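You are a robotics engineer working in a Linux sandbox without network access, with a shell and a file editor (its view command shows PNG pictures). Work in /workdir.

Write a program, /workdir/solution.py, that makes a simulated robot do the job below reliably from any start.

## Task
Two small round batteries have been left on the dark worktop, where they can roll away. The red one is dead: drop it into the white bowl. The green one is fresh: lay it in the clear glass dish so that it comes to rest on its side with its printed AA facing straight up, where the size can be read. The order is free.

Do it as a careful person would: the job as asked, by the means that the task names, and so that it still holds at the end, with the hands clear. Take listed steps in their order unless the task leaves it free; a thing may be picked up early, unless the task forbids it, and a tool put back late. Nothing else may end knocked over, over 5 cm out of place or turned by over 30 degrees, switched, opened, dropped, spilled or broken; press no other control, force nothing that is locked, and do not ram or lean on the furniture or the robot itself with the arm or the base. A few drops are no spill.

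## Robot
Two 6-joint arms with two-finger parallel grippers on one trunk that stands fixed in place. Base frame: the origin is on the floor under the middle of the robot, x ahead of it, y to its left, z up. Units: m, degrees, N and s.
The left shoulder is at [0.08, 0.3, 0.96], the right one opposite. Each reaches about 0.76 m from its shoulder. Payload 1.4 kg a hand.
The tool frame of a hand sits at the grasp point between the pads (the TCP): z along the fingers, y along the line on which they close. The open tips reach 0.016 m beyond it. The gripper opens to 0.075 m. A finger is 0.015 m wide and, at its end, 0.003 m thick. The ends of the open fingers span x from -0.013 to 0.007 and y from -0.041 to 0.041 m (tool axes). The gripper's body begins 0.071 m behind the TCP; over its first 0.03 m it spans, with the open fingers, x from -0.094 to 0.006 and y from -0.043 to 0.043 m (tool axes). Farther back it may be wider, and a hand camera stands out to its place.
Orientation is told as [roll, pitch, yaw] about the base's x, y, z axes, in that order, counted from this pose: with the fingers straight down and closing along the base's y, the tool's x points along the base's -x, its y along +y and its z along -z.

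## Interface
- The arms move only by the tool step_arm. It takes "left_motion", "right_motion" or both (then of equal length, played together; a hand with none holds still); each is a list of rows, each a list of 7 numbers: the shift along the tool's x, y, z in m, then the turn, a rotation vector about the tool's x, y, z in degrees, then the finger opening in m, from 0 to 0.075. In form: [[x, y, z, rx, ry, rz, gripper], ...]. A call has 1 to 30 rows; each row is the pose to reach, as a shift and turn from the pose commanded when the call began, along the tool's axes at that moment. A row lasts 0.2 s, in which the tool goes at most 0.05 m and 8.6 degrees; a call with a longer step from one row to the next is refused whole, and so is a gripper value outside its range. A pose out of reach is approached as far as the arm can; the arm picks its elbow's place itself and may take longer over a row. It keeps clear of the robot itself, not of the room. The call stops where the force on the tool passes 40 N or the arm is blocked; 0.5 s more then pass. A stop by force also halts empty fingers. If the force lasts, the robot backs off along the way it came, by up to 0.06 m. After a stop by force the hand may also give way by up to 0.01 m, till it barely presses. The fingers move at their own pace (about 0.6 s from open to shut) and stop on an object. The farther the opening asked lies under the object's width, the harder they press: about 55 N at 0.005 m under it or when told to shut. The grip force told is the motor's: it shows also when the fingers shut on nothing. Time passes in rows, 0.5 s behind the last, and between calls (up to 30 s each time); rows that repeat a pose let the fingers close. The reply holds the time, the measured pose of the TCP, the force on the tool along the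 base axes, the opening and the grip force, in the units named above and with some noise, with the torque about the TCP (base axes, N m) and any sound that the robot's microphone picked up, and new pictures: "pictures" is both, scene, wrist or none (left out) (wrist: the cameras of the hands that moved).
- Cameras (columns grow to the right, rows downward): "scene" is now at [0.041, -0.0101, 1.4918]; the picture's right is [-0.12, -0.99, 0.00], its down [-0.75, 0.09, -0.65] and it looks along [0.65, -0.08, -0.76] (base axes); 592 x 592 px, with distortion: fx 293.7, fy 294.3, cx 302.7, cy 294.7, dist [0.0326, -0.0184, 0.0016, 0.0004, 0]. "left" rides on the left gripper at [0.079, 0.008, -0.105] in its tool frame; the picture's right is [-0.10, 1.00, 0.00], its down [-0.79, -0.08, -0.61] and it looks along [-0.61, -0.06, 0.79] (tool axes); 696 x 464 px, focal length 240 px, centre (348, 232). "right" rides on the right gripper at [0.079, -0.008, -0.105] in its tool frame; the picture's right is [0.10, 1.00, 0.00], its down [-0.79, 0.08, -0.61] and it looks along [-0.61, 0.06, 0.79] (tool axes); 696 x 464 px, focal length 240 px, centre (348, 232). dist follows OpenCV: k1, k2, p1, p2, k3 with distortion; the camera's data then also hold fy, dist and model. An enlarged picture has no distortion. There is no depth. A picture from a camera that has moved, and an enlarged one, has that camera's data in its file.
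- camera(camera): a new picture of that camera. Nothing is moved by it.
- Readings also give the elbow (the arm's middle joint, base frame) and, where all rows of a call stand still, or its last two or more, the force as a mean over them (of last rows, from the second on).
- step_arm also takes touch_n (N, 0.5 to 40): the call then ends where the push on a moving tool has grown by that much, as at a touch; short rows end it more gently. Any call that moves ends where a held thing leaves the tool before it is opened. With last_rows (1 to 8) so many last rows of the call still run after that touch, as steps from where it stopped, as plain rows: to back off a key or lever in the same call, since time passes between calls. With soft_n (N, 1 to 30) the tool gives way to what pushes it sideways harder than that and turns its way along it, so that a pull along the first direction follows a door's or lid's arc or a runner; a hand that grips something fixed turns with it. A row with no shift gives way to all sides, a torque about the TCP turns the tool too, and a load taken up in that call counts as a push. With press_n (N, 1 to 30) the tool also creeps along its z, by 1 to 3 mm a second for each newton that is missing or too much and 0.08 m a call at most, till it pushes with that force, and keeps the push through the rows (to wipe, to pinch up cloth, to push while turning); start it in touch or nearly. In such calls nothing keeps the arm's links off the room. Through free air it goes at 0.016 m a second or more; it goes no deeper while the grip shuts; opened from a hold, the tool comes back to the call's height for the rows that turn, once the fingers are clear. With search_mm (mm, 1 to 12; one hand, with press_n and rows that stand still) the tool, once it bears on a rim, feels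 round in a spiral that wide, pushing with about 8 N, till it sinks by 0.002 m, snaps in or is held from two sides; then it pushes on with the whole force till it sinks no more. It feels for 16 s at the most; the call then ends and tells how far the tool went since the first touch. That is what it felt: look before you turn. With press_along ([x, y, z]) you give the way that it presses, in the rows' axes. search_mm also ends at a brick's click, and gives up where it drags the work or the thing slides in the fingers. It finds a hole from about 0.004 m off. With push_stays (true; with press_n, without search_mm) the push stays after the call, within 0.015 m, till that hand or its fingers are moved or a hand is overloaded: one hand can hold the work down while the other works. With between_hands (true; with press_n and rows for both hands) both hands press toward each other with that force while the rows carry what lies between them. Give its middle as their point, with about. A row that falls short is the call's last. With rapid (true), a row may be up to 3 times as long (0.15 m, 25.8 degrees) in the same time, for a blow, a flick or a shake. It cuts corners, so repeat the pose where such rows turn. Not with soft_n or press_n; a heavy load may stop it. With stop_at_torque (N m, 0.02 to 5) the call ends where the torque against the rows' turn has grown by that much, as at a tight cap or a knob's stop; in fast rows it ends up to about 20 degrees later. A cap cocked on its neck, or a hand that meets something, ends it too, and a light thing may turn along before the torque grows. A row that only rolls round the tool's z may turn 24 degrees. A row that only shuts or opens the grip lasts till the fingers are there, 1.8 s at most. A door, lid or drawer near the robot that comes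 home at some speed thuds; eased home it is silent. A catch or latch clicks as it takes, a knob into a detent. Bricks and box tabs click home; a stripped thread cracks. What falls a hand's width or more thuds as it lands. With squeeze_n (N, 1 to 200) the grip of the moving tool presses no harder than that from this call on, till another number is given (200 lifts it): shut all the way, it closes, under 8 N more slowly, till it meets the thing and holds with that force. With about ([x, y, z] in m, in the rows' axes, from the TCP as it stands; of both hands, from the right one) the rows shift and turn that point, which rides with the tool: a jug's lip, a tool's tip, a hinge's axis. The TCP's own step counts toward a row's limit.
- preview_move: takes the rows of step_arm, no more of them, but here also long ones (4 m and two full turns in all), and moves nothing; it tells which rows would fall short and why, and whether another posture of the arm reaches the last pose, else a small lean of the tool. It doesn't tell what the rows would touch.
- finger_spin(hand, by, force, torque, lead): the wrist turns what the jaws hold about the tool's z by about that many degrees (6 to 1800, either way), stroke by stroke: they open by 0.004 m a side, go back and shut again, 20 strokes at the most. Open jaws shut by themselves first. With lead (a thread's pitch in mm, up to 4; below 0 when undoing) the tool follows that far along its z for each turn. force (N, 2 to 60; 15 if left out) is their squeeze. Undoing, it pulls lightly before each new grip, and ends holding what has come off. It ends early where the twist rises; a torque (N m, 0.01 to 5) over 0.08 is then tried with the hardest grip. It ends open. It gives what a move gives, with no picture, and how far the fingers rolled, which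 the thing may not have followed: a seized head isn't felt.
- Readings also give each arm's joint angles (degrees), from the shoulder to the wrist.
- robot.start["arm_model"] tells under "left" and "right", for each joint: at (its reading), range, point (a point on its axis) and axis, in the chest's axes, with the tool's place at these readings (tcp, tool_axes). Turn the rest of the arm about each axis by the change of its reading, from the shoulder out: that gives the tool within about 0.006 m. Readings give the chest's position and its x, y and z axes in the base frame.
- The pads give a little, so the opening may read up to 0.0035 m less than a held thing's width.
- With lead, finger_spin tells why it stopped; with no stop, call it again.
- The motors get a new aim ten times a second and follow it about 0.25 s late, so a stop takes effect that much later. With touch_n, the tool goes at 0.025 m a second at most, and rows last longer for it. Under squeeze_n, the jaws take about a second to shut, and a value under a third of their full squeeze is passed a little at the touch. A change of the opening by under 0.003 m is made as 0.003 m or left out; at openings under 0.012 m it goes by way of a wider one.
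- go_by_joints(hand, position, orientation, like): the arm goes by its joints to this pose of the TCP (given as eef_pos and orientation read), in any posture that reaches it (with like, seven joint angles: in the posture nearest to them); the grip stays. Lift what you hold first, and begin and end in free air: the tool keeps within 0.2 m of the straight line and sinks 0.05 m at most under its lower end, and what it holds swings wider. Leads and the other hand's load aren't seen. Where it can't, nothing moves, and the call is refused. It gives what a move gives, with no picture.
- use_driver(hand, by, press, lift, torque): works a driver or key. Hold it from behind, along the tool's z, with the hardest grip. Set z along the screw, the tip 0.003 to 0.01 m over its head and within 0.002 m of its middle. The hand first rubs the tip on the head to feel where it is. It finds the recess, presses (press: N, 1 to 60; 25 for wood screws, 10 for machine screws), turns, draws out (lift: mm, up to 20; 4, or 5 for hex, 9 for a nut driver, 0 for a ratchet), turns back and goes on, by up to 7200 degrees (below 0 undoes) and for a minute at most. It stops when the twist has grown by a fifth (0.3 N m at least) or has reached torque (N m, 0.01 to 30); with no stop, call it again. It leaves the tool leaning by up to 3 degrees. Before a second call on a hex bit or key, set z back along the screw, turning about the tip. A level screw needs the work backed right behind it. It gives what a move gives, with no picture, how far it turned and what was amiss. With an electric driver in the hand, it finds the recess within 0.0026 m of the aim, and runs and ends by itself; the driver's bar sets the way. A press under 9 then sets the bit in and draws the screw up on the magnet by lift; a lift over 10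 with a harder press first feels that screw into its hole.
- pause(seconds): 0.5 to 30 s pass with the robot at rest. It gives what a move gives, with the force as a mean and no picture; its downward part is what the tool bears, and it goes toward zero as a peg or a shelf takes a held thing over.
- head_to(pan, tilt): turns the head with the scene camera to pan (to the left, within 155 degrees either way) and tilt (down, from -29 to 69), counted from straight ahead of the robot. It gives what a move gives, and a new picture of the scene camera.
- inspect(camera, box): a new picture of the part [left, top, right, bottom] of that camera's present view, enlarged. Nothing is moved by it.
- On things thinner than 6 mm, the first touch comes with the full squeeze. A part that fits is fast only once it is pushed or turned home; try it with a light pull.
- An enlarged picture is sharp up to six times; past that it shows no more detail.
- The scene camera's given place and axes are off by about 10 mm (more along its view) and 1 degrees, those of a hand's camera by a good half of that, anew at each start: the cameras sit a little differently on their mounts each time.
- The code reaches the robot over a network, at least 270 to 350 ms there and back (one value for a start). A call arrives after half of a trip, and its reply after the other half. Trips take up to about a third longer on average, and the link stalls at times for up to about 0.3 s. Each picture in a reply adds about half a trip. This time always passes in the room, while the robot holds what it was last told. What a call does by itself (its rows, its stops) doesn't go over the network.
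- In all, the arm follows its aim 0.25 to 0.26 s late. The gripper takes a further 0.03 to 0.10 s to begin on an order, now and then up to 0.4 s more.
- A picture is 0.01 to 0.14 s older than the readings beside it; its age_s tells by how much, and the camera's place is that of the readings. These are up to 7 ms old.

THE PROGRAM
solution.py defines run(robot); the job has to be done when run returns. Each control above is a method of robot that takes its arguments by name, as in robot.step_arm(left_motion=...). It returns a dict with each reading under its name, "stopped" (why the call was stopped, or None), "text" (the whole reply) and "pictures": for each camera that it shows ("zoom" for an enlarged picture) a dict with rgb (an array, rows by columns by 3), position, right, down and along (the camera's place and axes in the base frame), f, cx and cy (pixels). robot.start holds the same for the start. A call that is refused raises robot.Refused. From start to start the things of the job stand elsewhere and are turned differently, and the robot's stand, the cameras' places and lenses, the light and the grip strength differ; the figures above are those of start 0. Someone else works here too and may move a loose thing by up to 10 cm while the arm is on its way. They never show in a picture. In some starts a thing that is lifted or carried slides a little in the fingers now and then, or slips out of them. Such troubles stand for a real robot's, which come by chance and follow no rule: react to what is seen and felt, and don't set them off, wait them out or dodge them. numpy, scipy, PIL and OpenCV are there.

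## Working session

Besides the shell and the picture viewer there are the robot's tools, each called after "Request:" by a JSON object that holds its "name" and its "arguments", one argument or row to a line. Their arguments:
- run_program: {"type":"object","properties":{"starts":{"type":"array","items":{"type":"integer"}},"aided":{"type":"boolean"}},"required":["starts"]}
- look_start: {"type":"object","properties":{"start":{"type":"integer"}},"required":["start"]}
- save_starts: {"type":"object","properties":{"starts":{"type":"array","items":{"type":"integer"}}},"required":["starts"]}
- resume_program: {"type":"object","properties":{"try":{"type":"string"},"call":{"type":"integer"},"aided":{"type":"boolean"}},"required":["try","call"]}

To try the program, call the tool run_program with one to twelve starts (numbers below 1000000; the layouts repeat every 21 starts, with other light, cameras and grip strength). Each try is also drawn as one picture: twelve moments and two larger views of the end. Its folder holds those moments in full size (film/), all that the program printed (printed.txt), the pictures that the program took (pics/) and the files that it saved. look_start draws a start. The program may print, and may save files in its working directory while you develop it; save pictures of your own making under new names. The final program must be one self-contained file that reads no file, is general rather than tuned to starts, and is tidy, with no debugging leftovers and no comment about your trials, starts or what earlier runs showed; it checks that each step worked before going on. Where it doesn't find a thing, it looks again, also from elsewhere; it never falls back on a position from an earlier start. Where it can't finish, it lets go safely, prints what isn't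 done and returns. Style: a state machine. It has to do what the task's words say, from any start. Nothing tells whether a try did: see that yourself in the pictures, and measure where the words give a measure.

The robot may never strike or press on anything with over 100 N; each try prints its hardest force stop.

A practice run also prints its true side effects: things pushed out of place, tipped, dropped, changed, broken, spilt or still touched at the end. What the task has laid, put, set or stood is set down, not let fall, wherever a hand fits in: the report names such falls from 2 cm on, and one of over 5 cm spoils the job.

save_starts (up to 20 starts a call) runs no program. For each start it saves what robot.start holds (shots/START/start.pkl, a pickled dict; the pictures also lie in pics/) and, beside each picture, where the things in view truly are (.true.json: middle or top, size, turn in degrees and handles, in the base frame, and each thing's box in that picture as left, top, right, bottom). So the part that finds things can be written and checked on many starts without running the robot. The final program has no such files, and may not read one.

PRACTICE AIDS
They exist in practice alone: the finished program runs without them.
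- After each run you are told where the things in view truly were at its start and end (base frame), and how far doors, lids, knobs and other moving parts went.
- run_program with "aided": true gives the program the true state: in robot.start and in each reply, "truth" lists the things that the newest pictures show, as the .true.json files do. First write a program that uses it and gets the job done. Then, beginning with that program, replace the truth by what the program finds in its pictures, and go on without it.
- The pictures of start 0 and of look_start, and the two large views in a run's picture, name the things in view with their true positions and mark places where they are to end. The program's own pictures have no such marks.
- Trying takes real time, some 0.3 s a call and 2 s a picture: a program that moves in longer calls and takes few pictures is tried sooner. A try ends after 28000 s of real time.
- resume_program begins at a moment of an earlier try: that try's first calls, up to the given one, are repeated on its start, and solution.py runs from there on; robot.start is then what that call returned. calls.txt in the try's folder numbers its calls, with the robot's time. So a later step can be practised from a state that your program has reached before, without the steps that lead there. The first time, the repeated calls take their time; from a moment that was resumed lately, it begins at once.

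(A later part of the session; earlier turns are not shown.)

```bash
cd /workdir/dev; cat p4*.py p5*.py
```

```text
# ---------------------------------------------------------------- seeing the bowl, the dish and the worktop

CELL = 0.002
AREA = np.stack(np.meshgrid(np.arange(0.18, 0.86, CELL), np.arange(-0.6, 0.6, CELL), indexing="ij"), -1)


def cells(points):
    index = np.rint((points[..., :2] - AREA[0, 0]) / CELL).astype(int)
    return np.clip(index[..., 0], 0, AREA.shape[0] - 1), np.clip(index[..., 1], 0, AREA.shape[1] - 1)


def disc(radius):
    return cv2.getStructuringElement(cv2.MORPH_ELLIPSE, (2 * round(radius / CELL) + 1,) * 2)


def footprint(points, spare):
    """The cells within `spare` of the points' convex hull."""
    corners = cv2.convexHull(np.int32(np.stack(cells(points)[::-1], -1)))
    return cv2.dilate(cv2.fillConvexPoly(np.zeros(AREA.shape[:2], np.uint8), corners, 1), disc(spare)) > 0


def top_view(view, height):
    """The picture laid on a level plane, and which cells it covers."""
    pixel = view.project(np.dstack([AREA, np.full(AREA.shape[:2], height)])).astype(np.float32)
    image = cv2.GaussianBlur(view.rgb, (0, 0), 0.3)
    return cv2.remap(image, pixel, None, cv2.INTER_LINEAR, borderMode=cv2.BORDER_REPLICATE), view.shows(pixel)


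def slopes(image, blur):
    return np.gradient(cv2.GaussianBlur(np.log(image.mean(-1) + 5), (0, 0), blur))


def circle_evidence(view, radius, height):
    """For each cell, how well faint or strong edges line up with a circle around it (0 to 1)."""
    image, seen = top_view(view, height)
    gx, gy = slopes(image, 0.7)
    scale = seen / (gx * gx + gy * gy + 0.012 ** 2)
    reach = int(radius / CELL) + 5
    x, y = np.mgrid[-reach:reach + 1, -reach:reach + 1] * CELL
    ring = np.exp(-0.5 * ((np.hypot(x, y) - radius) / 0.0015) ** 2)
    twice = 2 * np.arctan2(y, x)
    parts = ((gx * gx - gy * gy, np.cos(twice)), (2 * gx * gy, np.sin(twice)))
    return sum(cv2.filter2D(np.float32(part * scale), -1, np.float32(ring * wave / ring.sum()),
                            borderType=cv2.BORDER_CONSTANT) for part, wave in parts)


class Vessel:
    """A round vessel: its wall as (radius, height) from floor to rim, and the circles that show of it."""

    def __init__(self, name, wall, circles, white, least_score):
        self.name, self.wall, self.circles = name, np.array(wall), circles
        self.white, self.least_score = white, least_score
        self.floor, (self.radius, self.height) = wall[0][1], wall[-1]
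        self.centre, self.size = None, 1.0

    def holds(self, point):
        return self.centre is not None and np.linalg.norm(point[:2] - self.centre) < self.radius - RADIUS

    def rim(self):
        return np.r_[self.centre, WORKTOP + self.height] + self.radius * heading(np.arange(0.0, 360.0, 15.0))

    def gaps(self, points):
        """How far these points lie outside the wall at their own height, and how far above the rim."""
        radius, height = np.linalg.norm(points[..., :2] - self.centre, axis=-1), points[..., 2] - WORKTOP
        return radius - np.interp(height, *self.wall.T[::-1]), height - self.height

    def hides(self, points, eye):
        """The share of these points that lie behind the wall, or nearly so, as seen from the eye."""
        outside, above = self.gaps(points + np.linspace(0.1, 1, 40)[:, None, None] * (eye - points))
        return ((np.abs(outside) < 0.004) & (above < 0.003)).any(0).mean()

    def scores(self, view, size):
        """For each cell, how well the vessel fits there if it shows `size` times as large as it is."""
        score = sum(weight * circle_evidence(view, size * radius, WORKTOP + height)
                    for radius, height, weight in self.circles)
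        image, _ = top_view(view, WORKTOP + self.height)
        pale = cv2.blur(np.float32(image.min(-1) > 1.6 * np.percentile(view.rgb.mean(-1), 25)), (45, 45))
        tinted = cv2.blur(np.float32(np.ptp(image, axis=-1) > 0.4 * image.max(-1) + 4), (45, 45))
        return score * (1 - tinted) * np.clip(2 * pale if self.white else 3 - 3 * pale, 0, 1)

    def gauge(self, view):
        """Measures how large the vessel shows. Returns whether it shows at all."""
        score, self.size = max((self.scores(view, size).max(), size) for size in np.arange(0.925, 1.1, 0.015))
        if VERBOSE: print("     gauge", self.name, round(score, 2), round(self.size, 3))  # DEV
        return score > self.least_score

    def find(self, view, within=np.inf):
        """The vessel's middle in this picture, no farther than `within` from its last place, or None."""
        score = self.scores(view, self.size)
        if self.centre is not None:
            score = score * (np.linalg.norm(AREA - self.centre, axis=-1) < within)
        best = np.unravel_index(score.argmax(), score.shape)
        if VERBOSE: print("     vessel", self.name, AREA[best], round(score[best], 2), "old", None if self.centre is None else round(score[cells(self.centre)], 2))  # DEV
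        return AREA[best] if score[best] > self.least_score else None


def bare_worktop(view):
    """The largest plain, dark stretch in the picture, and each cell's distance behind its front edge."""
    image, seen = top_view(view, WORKTOP)
    steep, grey = np.hypot(*slopes(image, 1.5)), cv2.blur(image.mean(-1), (5, 5))
    shade = grey / np.percentile(grey[seen], 35)
    plain = seen & (steep < 3.5 * np.median(steep[np.abs(shade - 1) < 0.2])) & (shade > 0.55) & (shade < 1.8)
    labels = cv2.connectedComponents(cv2.morphologyEx(np.uint8(plain), cv2.MORPH_OPEN, disc(0.008)), connectivity=4)[1]
    bare = labels == 1 + np.bincount(labels.ravel())[1:].argmax()
    columns = np.flatnonzero(bare.any(0))[::5]
    slope, front = stats.siegelslopes(AREA[bare.argmax(0)[columns], 0, 0], AREA[0, columns, 1])
    return bare, AREA[..., 0] - front - slope * AREA[..., 1]


# ---------------------------------------------------------------- arms, hands and cameras

PINCH = np.array([0.002, 0.0, 0.0118])  # where a battery's axis goes: on the pads, the tips within its girth
WIDE, NARROW, SLIM = 0.068, 0.036, 0.022    # openings: for the ends, across the barrel, and the same beside a wall
FRICTION = np.array([0.15, 0.6, 0.4, 0.55, 0.4, 0.3])   # degrees by which the joints trail their command


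class Reach:
    """Closed-form kinematics of an arm: base yaw, three pitch joints, wrist yaw and wrist roll."""

    def __init__(self, model, chest):
        used = [k for k, axis in enumerate(model["axis"]) if np.linalg.norm(axis) > 0.5]
        axis, point = np.array(model["axis"])[used], np.array(model["point"])[used] + chest
        tcp, tool = np.array(model["tcp"]) + chest, np.array(model["tool_axes"]).T
        self.model = axis, point, np.array(model["at"])[used], tcp, tool
        self.limits = np.array(model["range"])[used]
        self.base = point[0] * [1, 1, 0]
        wrist = point[4] + axis[4] * ((point[5] - point[4]) @ axis[4])
        self.wrist = tool.T @ (wrist - tcp)
        outward = np.cross(axis[1], UP)
        chain = np.array([complex(p[2], (p - self.base) @ outward) for p in (*point[1:4], wrist)])
        self.shoulder, self.links = chain[0], np.abs(np.diff(chain))
        self.signs = np.sign([axis[0][2], 1, 1, 1, axis[4] @ outward, axis[5] @ tool[:, 2]])
        self.zero = np.zeros(6)
        self.zero = np.array(model["at"])[used] - self.joints(tcp, tool)

    def pose(self, joints):
        axis, point, at, position, axes = self.model
        for k in range(5, -1, -1):
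            rotation = turn(axis[k], joints[k] - at[k])
            position, axes = point[k] + rotation @ (position - point[k]), rotation @ axes
        return position, axes

    def plane(self, position, axes):
        """The wrist's place, and the level directions along and across the plane of the arm."""
        wrist = position + axes @ self.wrist - self.base
        outward = unit(wrist * [1, 1, 0])
        return wrist, outward, np.cross(UP, outward)

    def joints(self, position, axes):
        wrist, outward, across = self.plane(position, axes)
        x, y, z = np.moveaxis((axes * across[..., None]).sum(-2), -1, 0)
        last = axes[..., 2, 2] + 1j * (axes[..., 2] * outward).sum(-1)
        last = last / np.abs(last)
        span = wrist[..., 2] + 1j * (wrist * outward).sum(-1) - self.links[2] * last - self.shoulder
        upper, lower = self.links[:2]
        elbow = np.arccos(np.clip((np.abs(span) ** 2 - upper ** 2 - lower ** 2) / (2 * upper * lower), -1, 1))
        shoulder = np.angle(span / (upper + lower * np.exp(1j * elbow)))
        angles = [np.arctan2(outward[..., 1], outward[..., 0]), shoulder, elbow,
                  np.angle(last * np.exp(-1j * (shoulder + elbow))), np.arcsin(np.clip(z, -1, 1)), np.arctan2(x, y)]
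        return np.degrees(np.stack(angles, -1)) * self.signs + self.zero

    def margin(self, point, axes):
        """Degrees to the nearest joint limit with PINCH at the point; a nearly straight elbow counts as one."""
        joints = self.joints(point - axes @ PINCH, axes)
        to_limits = np.minimum(joints - self.limits[:, 0], self.limits[:, 1] - joints).min(-1)
        return np.minimum(to_limits, (joints[..., 2] - self.zero[2] - 10) / 2)

    def lean_in(self, point, axes, spare=4.5):
        """The tool pose with PINCH at the point, leaned in the arm's plane no more than reaching it takes."""
        leans = np.outer(np.arange(0, 60, 0.5), [1, -1]).ravel()
        leaned = Rotation.from_rotvec(np.outer(leans, -self.plane(point, axes)[2]), degrees=True).as_matrix() @ axes
        margins = self.margin(point, leaned)
        axes = leaned[np.argmax(margins >= min(spare, margins.max()))]
        return point - axes @ PINCH, axes

    def off_radial(self, point, yaw):
        return wrap(yaw - bearing(point - self.base))


class Hand:
    """One arm with its gripper and camera. Points are places for PINCH; poses are those of the tool."""

    def __init__(self, robot, name):
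        self.robot, self.name = robot, name
        self.offset = np.zeros(3)               # added to the readings, so that they agree with the head camera
        self.aligned = False                    # whether that offset comes from this hand's own sighting
        self.read(robot.start)
        self.aim = self.position, self.axes     # the pose last commanded
        self.adrift = False                     # whether a stop has left that pose in doubt
        self.shift_readings(np.zeros(3))
        self.play = np.zeros(6)                 # how far each joint's command has taken up its friction, -1 to 1
        self.opening = WIDE
        self.camera = View(robot.start["pictures"][name])
        self.camera.position = self.axes.T @ (self.camera.position - self.position)
        self.camera.axes = self.camera.axes @ self.axes
        self.camera_error = np.zeros(3)

    def read(self, reply):
        self.position = np.array(reply[self.name + "_eef_pos"]) + self.offset
        angles = reply[self.name + "_orientation"]
        self.axes = Rotation.from_euler("xyz", angles, degrees=True).as_matrix() @ FINGERS_DOWN
        self.width, self.posture = reply[self.name + "_grip_width"], reply[self.name + "_joint angles"]

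    def shift_readings(self, shift):
        self.offset, self.position = self.offset + shift, self.position + shift
        self.aim = self.aim[0] + shift, self.aim[1]
        self.reach = Reach(self.robot.start["arm_model"][self.name], self.robot.start["chest position"] + self.offset)

    @property
    def point(self):
        return self.position + self.axes @ PINCH

    @property
    def resting(self):
        """Whether the command lies so far under the hand that the hand must be resting on something."""
        return self.position[2] - self.aim[0][2] > 0.011

    def lag(self):
        return self.reach.joints(*self.aim) - self.reach.joints(self.position, self.axes)

    def send(self, poses, **options):
        """Plays poses as rows. Returns False if the arm was stopped or fell short."""
        for first in range(0, len(poses), 30):
            chunk, (origin, frame) = poses[first:first + 30], self.aim
            rows = [[*(frame.T @ (position - origin)).tolist(),
                     *Rotation.from_matrix(frame.T @ axes).as_rotvec(degrees=True).tolist(), float(self.opening)]
                    for position, axes in chunk]
            reply = self.robot.step_arm(**{self.name + "_motion": rows}, **options)
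            self.read(reply)
            if reply["stopped"] or "out of reach" in reply["text"]:
                self.aim, self.play, self.adrift = (self.position, self.axes), np.zeros(6), True
                note("STOP", reply["stopped"], [l[-60:] for l in reply["text"].splitlines() if "reach" in l])  # DEV
                return False
            for change in np.diff([self.reach.joints(*pose) for pose in [self.aim, *chunk]], axis=0):
                self.play = np.clip(self.play + change / FRICTION, -1, 1)
            self.aim = chunk[-1]
        if VERBOSE: print("   ", self.name[0], reply["t"], len(poses), np.round(self.point * 1000, 1), "q", np.round(self.reach.joints(self.position, self.axes), 2), "lag", np.round(self.lag(), 2), "play", np.round(self.play, 1), reply[self.name + "_contact_force"], self.width)  # DEV
        return True

    def follow(self, poses, stride=0.03):
        """Goes through poses in rows of at most `stride` metres."""
        rows, (start, start_axes) = [], self.aim
        for position, axes in poses:
            twist = Rotation.from_matrix(axes @ start_axes.T).as_rotvec(degrees=True)
            count = int(max(np.linalg.norm(position - start) / stride, np.linalg.norm(twist) / 6.5)) + 1
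            for share in np.arange(1, count + 1) / count:
                rows.append((start + share * (position - start),
                             Rotation.from_rotvec(share * twist, degrees=True).as_matrix() @ start_axes))
            start, start_axes = position, axes
        return self.send(rows + rows[-1:])

    def anchor(self):
        """In free air: commands the present pose outright, so that later rows count from a known one."""
        pose, angles = (self.position, self.axes), Rotation.from_matrix(self.axes @ FINGERS_DOWN).as_euler("xyz", True)
        self.adrift = False
        self.read(self.robot.go_by_joints(hand=self.name, position=(self.position - self.offset).tolist(),
                                          orientation=angles.tolist(), like=list(self.posture)))
        self.aim = pose
        if VERBOSE: print("  anchor", np.round(self.point * 1000, 1), np.round(self.lag(), 2))  # DEV

    def course(self, point, axes):
        """Evenly spaced points and tool axes up to these, turning the way round that the wrist can."""
        start, first, last = self.point, hand_angles(self.axes), hand_angles(axes)
        swing = (self.reach.off_radial(point, last[0]) - self.reach.off_radial(start, first[0])
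                 + bearing(point - self.reach.base) - bearing(start - self.reach.base))
        change = np.r_[swing, (last - first)[1:]]
        count = int(max(np.linalg.norm(point - start) / 0.018, np.abs(change).max() / 5)) + 2
        shares = np.linspace(0, 1, count)
        return start + np.outer(shares, point - start), hand_axes(*(first + np.outer(shares, change)).T)

    def travel(self, point, axes):
        return self.follow([self.reach.lean_in(*stop) for stop in zip(*self.course(point, axes))][1:])

    def shift_joints(self, change):
        joints = self.reach.joints(*self.aim)
        (before, axes_before), (after, axes_after) = self.reach.pose(joints), self.reach.pose(joints + change)
        return self.follow([(self.aim[0] + after - before, axes_after @ axes_before.T @ self.aim[1])], stride=0.004)

    def step_to(self, point, axes):
        """A short move from where the hand has truly got to, with the joints' friction made up for."""
        change = self.reach.joints(*self.reach.lean_in(point, axes, 2.0)) - self.reach.joints(self.position, self.axes)
        return self.shift_joints(change + (np.abs(change) > 0.05) * (np.sign(change) - self.play) * FRICTION)

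    def settle(self, point, axes, tolerance, tries):
        """Brings the readings to the point, or as near as what lies under the hand allows. False if it is stopped."""
        for _ in range(tries):
            if not self.step_to(point, axes):
                return False
            if self.resting:
                return self.unload()
            if np.linalg.norm(point - self.point) < tolerance:
                break
        return True

    def steady(self):
        """Takes back the part of the command that friction holds up, so that the joints cannot creep."""
        return self.shift_joints(-self.play * FRICTION)

    def unload(self):
        """Commands the pose that the hand is at, so that it stops pressing on what it touches."""
        return self.shift_joints(-self.lag())

    def nudge(self, shift, stride=0.01):
        return self.follow([(self.aim[0] + shift, self.aim[1])], stride)

    def rise(self, height):
        point, axes = self.aim[0] + self.aim[1] @ PINCH, self.aim[1]
        lifts = np.arange(0.01, height - point[2] + 0.01, 0.01)
        risen = not len(lifts) or self.follow([self.reach.lean_in(point + lift * UP, axes) for lift in lifts])
        if self.adrift and self.point[2] > WORKTOP + 0.08:
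            self.anchor()
        return risen

    def grip(self, opening, **options):
        self.opening = opening
        return self.send([self.aim] * 4, **options)

    def look(self, point=None):
        """The camera's whole picture, or the part around a point, aimed anew if the hand has drifted."""
        if point is None:
            return self.view(self.robot.camera(camera=self.name)["pictures"][self.name])
        for _ in range(3):
            aimed_from = self.position
            pixel = self.camera.project(self.axes.T @ (point - aimed_from) - self.camera_error)
            reply = self.robot.inspect(camera=self.name, box=zoom_box(pixel, self.camera.size, 3))
            view = self.view(reply["pictures"]["zoom"])
            if np.linalg.norm(self.position - aimed_from) < 0.008:
                break
            note("DRIFT", np.round(1000 * (self.position - aimed_from)))  # DEV
        return view

    def view(self, picture):
        """The picture with its camera's corrected place; the hand's pose is read from it as well."""
        view = View(picture)
        self.axes = view.axes.T @ self.camera.axes
        self.position = view.position + self.offset - self.axes @ self.camera.position
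        view.position = view.position + self.offset + self.axes @ self.camera_error
        return view

    def sight_fingertips(self):
        """How far the camera sits from its stated place, judged by the open fingertips, and a score."""
        view = self.look(self.point)
        view.position, view.axes = self.camera.position, self.camera.axes
        return fit_fingertips(view, self.width)


def fit_fingertips(view, width):
    """The camera shift (tool axes) that lays the fingers' known outline on their dark image, and a score."""
    depth = np.array([0.002, 0.004, 0.007, 0.01, 0.014, 0.018, 0.022])
    back = np.stack([0.007 + 0 * depth, 0.0028 + 0.185 * depth, 0.016 - depth], -1)
    depth = np.array([0.011, 0.009, 0.007, 0.005, 0.003])
    pad = np.stack([-0.003 - 0.93 * depth, 0 * depth, 0.016 - depth], -1)
    tip = np.array([[0.007, y, 0.016] for y in (0.0012, 0.0015, 0.0018, 0.0021)])
    points, normals = [], []
    for side in (1, -1):
        middle = view.project(np.array([0.004, side * (width / 2 + 0.001), 0.006]))
        for edge in (back, pad, tip):
            edge = (edge + [0, width / 2, 0]) * [1, side, 1]
            pixel = view.project(edge)
            normal = unit(pixel[-1] - pixel[0])[::-1] * [1, -1]
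            points.append(edge)
            normals.append(np.tile(normal * np.sign(normal @ (pixel.mean(0) - middle)), (len(edge), 1)))
    points, normals = np.vstack(points), np.vstack(normals)
    best = np.zeros(3)
    for step, count, blur in ((0.0011, 19, 2.3), (0.0002, 10, 1.1)):
        rows, columns = slopes(view.rgb, blur)
        shifts = best + step * (np.indices((2 * count + 1,) * 3).reshape(3, -1).T - count)
        pixel = view.project(points - shifts[:, None])
        rise = sample(columns, pixel) * normals[:, 0] + sample(rows, pixel) * normals[:, 1]
        scores = (rise / (np.abs(rise) + 0.04 / blur)).mean(-1)
        best = shifts[scores.argmax()]
    return best, float(scores.max())


class Head:
    """The scene camera."""

    def __init__(self, robot):
        self.robot, self.whole = robot, None
        self.error = 0.0                        # how far ahead of its stated place the camera sits

    def view(self, picture):
        view = View(picture)
        view.position = view.position + self.error * view.axes[2]
        return view

    def turn(self, pan, tilt):
        self.whole = self.view(self.robot.head_to(pan=pan, tilt=tilt)["pictures"]["scene"])
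        return self.whole

    def look(self, point=None):
        if point is None:
            self.whole = self.view(self.robot.camera(camera="scene")["pictures"]["scene"])
            return self.whole
        box = zoom_box(self.whole.project(point), self.whole.size, 6)
        return self.view(self.robot.inspect(camera="scene", box=box)["pictures"]["zoom"])

    def calibrate(self, vessels):
        """Slides the camera along its view to where the vessels, on average, show at their true size."""
        view = self.whole
        scale = np.mean([vessel.size for vessel in vessels if vessel.gauge(view)] or [1.0])
        shift = (1 - 1 / scale) * (WORKTOP - view.position[2]) / view.axes[2, 2]
        view.position, self.error = view.position + shift * view.axes[2], self.error + shift
        for vessel in vessels:
            vessel.size /= scale
```

```bash
cd /workdir/dev; cat p6*.py
```

```text
# ---------------------------------------------------------------- what stands where

class Scene:
    """The worktop and the things on it, where the head camera sees them."""

    def __init__(self):
        self.vessels = {
            "red": Vessel("white bowl", [(0.032, 0.007), (0.052, 0.018), (0.061, 0.034), (0.07, 0.063)],
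                          [(0.0716, 0.063, 1.0)], True, 0.55),
            "green": Vessel("glass dish", [(0.07, 0.005), (0.08, 0.046)],
                            [(0.0811, 0.046, 0.6), (0.0722, 0.005, 0.4)], False, 0.36)}
        self.batteries = {"red": None, "green": None}
        self.clutter = self.inland = None

    def located(self):
        return all(vessel.centre is not None for vessel in self.vessels.values())

    def floor(self, point):
        """The height above the worktop of what a battery lies on at this point."""
        return max([vessel.floor for vessel in self.vessels.values() if vessel.holds(point)], default=0.0)

    def level(self, point):
        return WORKTOP + self.floor(point) + RADIUS

    def map_clutter(self, view, bare):
        """Whatever is neither bare worktop nor one of the job's things counts as clutter."""
        known = bare | (self.inland < 0.01)
        for vessel in self.vessels.values():
            rim = vessel.rim()
            known |= footprint(np.vstack([rim, view.on_level(view.project(rim), WORKTOP)]), 0.014)
        for battery in filter(None, self.batteries.values()):
            known |= footprint(view.on_level(view.project(battery.spine()), WORKTOP), 0.02)
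        self.clutter = cv2.morphologyEx(np.uint8(~known), cv2.MORPH_OPEN, disc(0.006)) > 0

    def heights(self, colour):
        """How high each cell stands in the way of handling this battery; -1 where nothing does."""
        heights = np.where(self.clutter, 0.04, -1.0)
        heights[footprint(self.batteries[colour].spine(), 0.02)] = -1.0
        for other, battery in self.batteries.items():
            if other != colour and battery:
                heights[footprint(battery.spine(), RADIUS)] = self.floor(battery.centre) + 2 * RADIUS
        for vessel in self.vessels.values():
            radius = np.linalg.norm(AREA - vessel.centre, axis=-1)
            wall = (radius > vessel.wall[0, 0]) & (radius < vessel.radius + 0.004)
            heights[wall] = np.interp(radius[wall] + 0.002, *vessel.wall.T)
        return np.float32(heights)


# ---------------------------------------------------------------- choosing grasps, places and paths

FLATS, UPPERMOST = 14, 6.5              # a battery settles in so many even rolls; this one has the AA on top
HOVER = 0.075                           # how high above a battery the hand stops for its first look
TOLERANCE = 12.0                        # degrees by which the AA may be seen to face away from straight up
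YAW_STEP, ROLL_STEP = 15.0, 36.0 / FLATS
YAWS, ROLLS = np.arange(0.0, 360.0, YAW_STEP), ROLL_STEP * np.arange(10 * FLATS)    # rolls count from UPPERMOST
TILTS = ROLL_STEP * np.arange(-9, 18)
MARGINS = {-0.004: 6.0, 0.002: 4.5, 0.008: 1.5, 0.016: 0.4}     # the cost of passing closer; one more grasp costs 1
CRAMPED, HOPELESS = 19.0, 32.0          # costs at which a hand's stance, and a whole plan, are given up
# The hand's yaw from the battery's axis, its bank, the opening and the cost: by the ends, across the barrel more or
# less squarely, or across it with the hand banked, which reaches farther but holds with the fingertips alone.
GRIPS = [(90, 0, WIDE, 0.0), (-90, 0, WIDE, 0.0), (0, 0, SLIM, 1.0), (180, 0, SLIM, 1.0)]
GRIPS += [(end + skew, 0, NARROW + 0.0003 * abs(skew), (skew / 22) ** 2)
          for skew in range(-40, 41, 10) for end in (0, 180)]
GRIPS += [(end + skew, bank, 0.028 + 0.0003 * abs(skew), 1 + (skew / 22) ** 2 + (bank / 12) ** 2)
          for bank in (20, -20, 28, -28, 35, -35) for skew in range(-30, 31, 15) for end in (0, 180)]
PUSH_COST, PUSH_GAP = 4.0, 0.009        # the cost of any push, and how far short of the battery it begins

Place = namedtuple("Place", "point axes")


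@dataclass
class Move:
    """How a hand comes to a lying battery; `turn` is the hand's yaw from the battery's axis."""
    hand: Hand
    turn: float
    tilt: float
    bank: float
    opening: float

    def axes(self, battery):
        return hand_axes(bearing(battery.axis) + self.turn, self.tilt, self.bank)

    def headroom(self):
        """How far the lower fingertip of a banked hand keeps PINCH above the battery's axis."""
        return max(0.0, -(hand_shape(self.opening) @ hand_axes(0, self.tilt, self.bank)[2]).min() - RADIUS)

    def repeat_cost(self, failed):
        """What the move costs for being like those that came to nothing."""
        return sum(old.hand is self.hand and old.turn == self.turn and abs(old.tilt - self.tilt) < 12
                   for old in failed) ** 1.5


class Grasp(Move):
    """Takes the battery by its middle."""

    def pose(self, battery, lift):
        """The point and tool axes `lift` above the grasp; the way down is square to the closing line."""
        axes = self.axes(battery)
        upward = UP - axes[2, 1] * axes[:, 1]
        if self.opening == WIDE:
            axes = turn_between(axes[:, 1], battery.axis * np.sign(battery.axis @ axes[:, 1])) @ axes
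        return battery.centre + (lift + self.headroom()) * upward / upward[2], axes


@dataclass
class Push(Move):
    """Slides the battery by `length` at the angle `swing` to its axis, from `back` behind its middle."""
    swing: float
    back: float
    length: float

    def way(self, battery):
        return heading(bearing(battery.axis) + self.swing)

    def pose(self, battery, lift):
        """The point and tool axes `lift` above the start; the way down is along the fingers."""
        axes, start = self.axes(battery), battery.centre - self.back * self.way(battery)
        return start + (lift + self.headroom()) * axes[:, 2] / axes[2, 2], axes


def hand_shape(opening):
    """Points on the fingers, the gripper's body and the camera: tool axes, from PINCH."""
    points = [[x, y, -0.071] for x in np.linspace(-0.094, 0.006, 7) for y in (-0.043, 0.0, 0.043)]
    points += [[x, y, -0.1] for x in np.linspace(0.02, 0.07, 5) for y in (-0.015, 0.015)]
    points += [[0.088 + 0.025 * x, y, -0.117 + 0.025 * z]
               for x, z, _ in heading(np.arange(-45.0, 136.0, 45.0)) for y in (-0.026, 0.0, 0.026)]
    for depth in (0.0, 0.008, 0.017, 0.028, 0.04, 0.054, 0.07):
        outer = opening / 2 + 0.003 + 0.185 * depth + 2.6 * depth ** 2
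        points += [[x, side * y, 0.016 - depth] for side in (1, -1) for y in (opening / 2, outer)
                   for x in np.linspace(0.007, -0.003 - 0.93 * depth, 2 + int(depth / 0.018))]
    return np.array(points) - PINCH


def as_held(battery, axes, opening):
    """A lying battery in the axes of the tool that has shut on it; the fingers turn it square as they shut."""
    square = axes[:, 1] if opening == WIDE else unit(np.cross(axes[:, 1], UP))
    to_tool = axes.T @ turn_between(battery.axis, square * np.sign(square @ battery.axis))
    return Battery(PINCH, to_tool @ battery.axis, to_tool @ battery.face)


def step_index(angle, step):
    return np.rint(angle / step).astype(int) % round(360 / step)


class Planner:
    """Weighs the ways to get one battery to its goal, with stops to set it down and grasp it anew."""

    def __init__(self, scene, hands, colour):
        self.scene, self.hands, self.colour = scene, hands, colour
        heights = scene.heights(colour)
        self.walls = {margin: (cv2.dilate if margin > 0 else cv2.erode)(heights, disc(abs(margin))) + margin
                      for margin in MARGINS}
        self.spots, spot_costs, self.goals = self.find_spots(heights)
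        self.stances = {}
        for hand in hands:
            spot, yaw, tilt = (grid.ravel() for grid in np.meshgrid(np.arange(len(self.spots)), YAWS, TILTS))
            costs = self.stance_costs(hand, self.spots[spot], yaw, tilt, WIDE) + spot_costs[spot]
            usable = costs < 3
            self.stances[hand] = spot[usable], yaw[usable], tilt[usable], costs[usable]
        self.values = self.costs_to_go()

    def find_spots(self, heights):
        """Where the battery may be let go: points, their costs, and which of them are its goal."""
        scene, spots = self.scene, []
        goal = scene.vessels[self.colour]
        middle = np.r_[goal.centre, scene.level(goal.centre)]
        if self.colour == "red":
            spots += [(middle + drop * UP, 200 * drop ** 2, True) for drop in (0.012, 0.025, 0.04, 0.055)]
        else:
            spots += [(middle, 0.0, True)] + [(middle + 0.02 * heading(a), 0.15, True) for a in range(0, 360, 60)]
        room = np.minimum(ndimage.distance_transform_edt(heights < 0) * CELL, scene.inland - 0.02)
        for place in AREA[::10, ::20].reshape(-1, 2):
            point = np.r_[place, WORKTOP + RADIUS]
            handy = min(np.linalg.norm(place - hand.reach.base[:2]) for hand in self.hands) < 0.57
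            if handy and abs(place[1]) < 0.3 and room[cells(point)] > 0.05 and not scene.floor(point):
                spots.append((point, 0.1 + 10 * max(0.0, 0.08 - room[cells(point)]), False))
        return tuple(np.array(column) for column in zip(*spots))

    def overlaps(self, points, margin, under=False):
        """Which points come within the margin of something. The room under a rim is free only with `under`."""
        overlapping = points[..., 2] - WORKTOP < self.walls[margin][cells(points)]
        for vessel in self.scene.vessels.values() if under else ():
            outside, above = vessel.gaps(points)
            near = np.linalg.norm(points[..., :2] - vessel.centre, axis=-1) < vessel.radius + 0.008 + margin
            overlapping = np.where(near, np.maximum(outside - 0.004, above) < margin, overlapping)
        return overlapping

    def stance_costs(self, hand, points, yaws, tilts, opening, bank=0, under=False):
        """How awkward it is to hold the hand so: near joint limits, near things, or steeply turned."""
        axes, shape = hand_axes(yaws, tilts, bank), hand_shape(opening)
        body_height = points[:, 2] - WORKTOP + (axes[:, 2] @ shape[shape[:, 2] < -0.07].T).min(-1)
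        spare = np.minimum(hand.reach.margin(points, axes), hand.reach.margin(points + 0.012 * UP, axes))
        sideways = hand.reach.off_radial(points, yaws)
        costs = np.maximum(0, 8 - spare) / 10 + 0.2 * (sideways / 90) ** 2 + 0.25 * ((tilts - 15) / 30) ** 4
        costs[(spare < 3) | (np.abs(sideways) > 105) | (body_height < 0.012)] = np.inf
        usable = np.isfinite(costs)
        placed = points[usable, None] + shape @ axes[usable].transpose(0, 2, 1)
        for margin, cost in MARGINS.items():
            touching = self.overlaps(placed, margin, under).sum(-1)
            costs[usable] += cost * np.where(touching, 1 + 0.05 * touching, 0)
        return np.where(costs < CRAMPED, costs, np.inf)

    def costs_to_go(self):
        """For each spot, yaw and roll in which the battery is let go: the cost of finishing with grasps by the ends."""
        flats = ROLLS[::10]
        misses = wrap(ROLLS - flats[:, None])
        chances = stats.norm.cdf(misses + 180 / FLATS, scale=5) - stats.norm.cdf(misses - 180 / FLATS, scale=5)
        unsteady = (np.abs(misses).min(0) / 10) ** 2 * (self.colour == "green")
        resting = np.full((len(self.spots), len(YAWS), FLATS), HOPELESS)
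        resting[self.goals, :, 0 if self.colour == "green" else slice(None)] = 0.0
        for _ in range(12):
            letting_go = resting @ chances + unsteady
            for spot, yaw, tilt, cost in self.stances.values():
                for sense in (1, -1):
                    lying = spot[:, None], step_index(yaw + 90 * sense, YAW_STEP)[:, None]
                    rolls = step_index(ROLLS - sense * tilt[:, None], ROLL_STEP)
                    holding = (cost[:, None] + letting_go[(*lying, rolls)]).min(0, initial=HOPELESS)
                    taken = step_index(flats + sense * tilt[:, None], ROLL_STEP)
                    np.minimum.at(resting, (*lying, np.arange(FLATS)), 1 + cost[:, None] + holding[taken])
        return resting @ chances + unsteady

    def best_place(self, hand, held, start, haste=0.5):
        """The cheapest way to put down a battery that sits in the hand as `held`, and its cost.

        `haste` is the cost of each metre that it is carried from `start`.
        """
        spot, yaw, tilt, cost = self.stances[hand]
        if not len(spot):
            return None, np.inf
        axes = hand_axes(yaw, tilt)
        axis, face = axes @ held.axis, axes @ held.face
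        dropped = self.goals[spot] & (self.colour == "red")
        lying = spot, step_index(bearing(axis), YAW_STEP), step_index(roll_of(axis, face) - UPPERMOST, ROLL_STEP)
        cost = (cost + np.where(dropped, 0, (axis[:, 2] / 0.08) ** 2)
                + haste * np.linalg.norm((self.spots[spot] - start)[:, :2], axis=-1) + self.values[lying])
        best = cost.argmin()
        return Place(self.spots[spot[best]], axes[best]), cost[best]

    def view_cost(self, battery, eye):
        """How badly the battery shows from there: glass only blurs it, but the bowl hides it."""
        sight_line = battery.centre + np.outer(np.linspace(0.2, 1, 25), eye - battery.centre)
        hidden = self.scene.vessels["red"].hides(battery.spine(), eye + 0.012 * UP)
        return 0.6 * self.overlaps(sight_line, 0.002).any() + 6 * hidden

    def grasps(self, battery):
        """Each grasp that a hand can get to, with what its stance, its hold and its view cost."""
        points = np.tile(battery.centre, (len(TILTS), 1))
        for hand in self.hands:
            for swing, bank, opening, grip_cost in GRIPS:
                yaws = np.full(len(TILTS), bearing(battery.axis) + swing)
                costs = self.stance_costs(hand, points, yaws, TILTS, opening, bank) + grip_cost
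                eyes = points + hand_axes(yaws, TILTS, bank) @ (hand.camera.position - PINCH)
                for k in np.flatnonzero(np.isfinite(costs)):
                    yield Grasp(hand, swing, TILTS[k], bank, opening), costs[k] + self.view_cost(battery, eyes[k])

    def slides(self, battery):
        """Each free way along or across the battery: its angle, its length and the cost of a grasp at its end."""
        for swing in range(0, 360, 90):
            way = heading(bearing(battery.axis) + swing)
            for length in (0.045, 0.065, 0.085):
                swept = battery.spine() + np.linspace(0.01, length + 0.01, 12)[:, None, None] * way
                if not self.overlaps(swept, 0.002, True).any() and self.scene.inland[cells(swept[-1])].min() > 0.04:
                    slid = Battery(battery.centre + length * way, battery.axis)
                    yield swing, length, min((cost for _, cost in self.grasps(slid)), default=np.inf)

    def best_push(self, battery, failed, least):
        """The cheapest push, with the grasp that follows it, or None if none costs less than `least`.

        Fingers that overhang the battery are apt to ride over it, and those that push away from the camera hide it.
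        """
        turns, tilts, banks = (grid.ravel() for grid in np.meshgrid(YAWS, (-15, 0, 15, 30, 44), range(-45, 46, 15)))
        yaws, shape, best = bearing(battery.axis) + turns, hand_shape(0.0), None
        axes = hand_axes(yaws, tilts, banks)
        for swing, length, grasp_cost in self.slides(battery):
            way = heading(bearing(battery.axis) + swing)
            overhangs = (way @ axes @ shape[shape[:, 2] > -0.015].T).max(-1)
            backs = overhangs + PUSH_GAP + (RADIUS if swing % 180 else HALF_LENGTH)
            stops = battery.centre + (np.linspace(0, PUSH_GAP + length, 6)[:, None] - backs)[..., None] * way
            for hand in self.hands:
                costs = np.max([self.stance_costs(hand, stop, yaws, tilts, 0.0, banks, True) for stop in stops], 0)
                costs += (PUSH_COST + grasp_cost + 10 * length + (overhangs / 0.012) ** 2 + 0.5 * (banks / 45) ** 2
                          + (np.abs(wrap(turns - swing)) < 40))
                for k in np.flatnonzero(costs < least):
                    push = Push(hand, turns[k], tilts[k], banks[k], 0.0, swing, backs[k], length)
                    eye = push.pose(battery, 0.02)[0] + axes[k] @ (hand.camera.position - PINCH)
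                    cost = costs[k] + push.repeat_cost(failed) + self.view_cost(battery, eye)
                    if cost < least:
                        best, least = push, cost
        if VERBOSE: print("  push", show(best), round(least, 2))  # DEV
        return best

    def best_move(self, battery, failed):
        """The grasp that leads to the goal at least cost, or a push if that grasp is too awkward; None if neither."""
        best, least, awkwardness = None, HOPELESS, HOPELESS
        for grasp, cost in self.grasps(battery):
            cost += grasp.repeat_cost(failed)
            if cost < least:
                held = as_held(battery, grasp.axes(battery), grasp.opening)
                in_all = cost + self.best_place(grasp.hand, held, battery.centre)[1]
                if in_all < least:
                    best, least, awkwardness = grasp, in_all, cost
        if VERBOSE: print("  grasp", show(best), round(awkwardness, 2), round(least, 2), len(self.spots))  # DEV
        if awkwardness > PUSH_COST + 1 and not self.scene.floor(battery.centre):
            return self.best_push(battery, failed, awkwardness) or best
        return best

    def path(self, hand, point, axes, lowest, load=np.zeros((0, 3))):
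        """Poses from where the hand is to above the point, each as low as clears all things and `lowest`."""
        places, turns = hand.course(np.r_[point[:2], hand.point[2]], axes)
        places[:, 2] = 0.0
        shape = np.vstack([hand_shape(max(hand.width, 0.02)), load])
        heights = np.maximum(WORKTOP + lowest, hand.point[2] - 0.02 * np.arange(len(places)))
        for k in range(len(places)):
            for _ in range(20):
                place = places[k] + heights[k] * UP
                body = place + shape @ hand.reach.lean_in(place, turns[k])[1].T
                if not self.overlaps(body, 0.016).any() and body[:, 2].min() > WORKTOP + 0.016:
                    break
                heights[k] += 0.006
        places[:, 2] = ndimage.maximum_filter1d(heights, 3)
        return [hand.reach.lean_in(*stop) for stop in zip(places, turns)]
```

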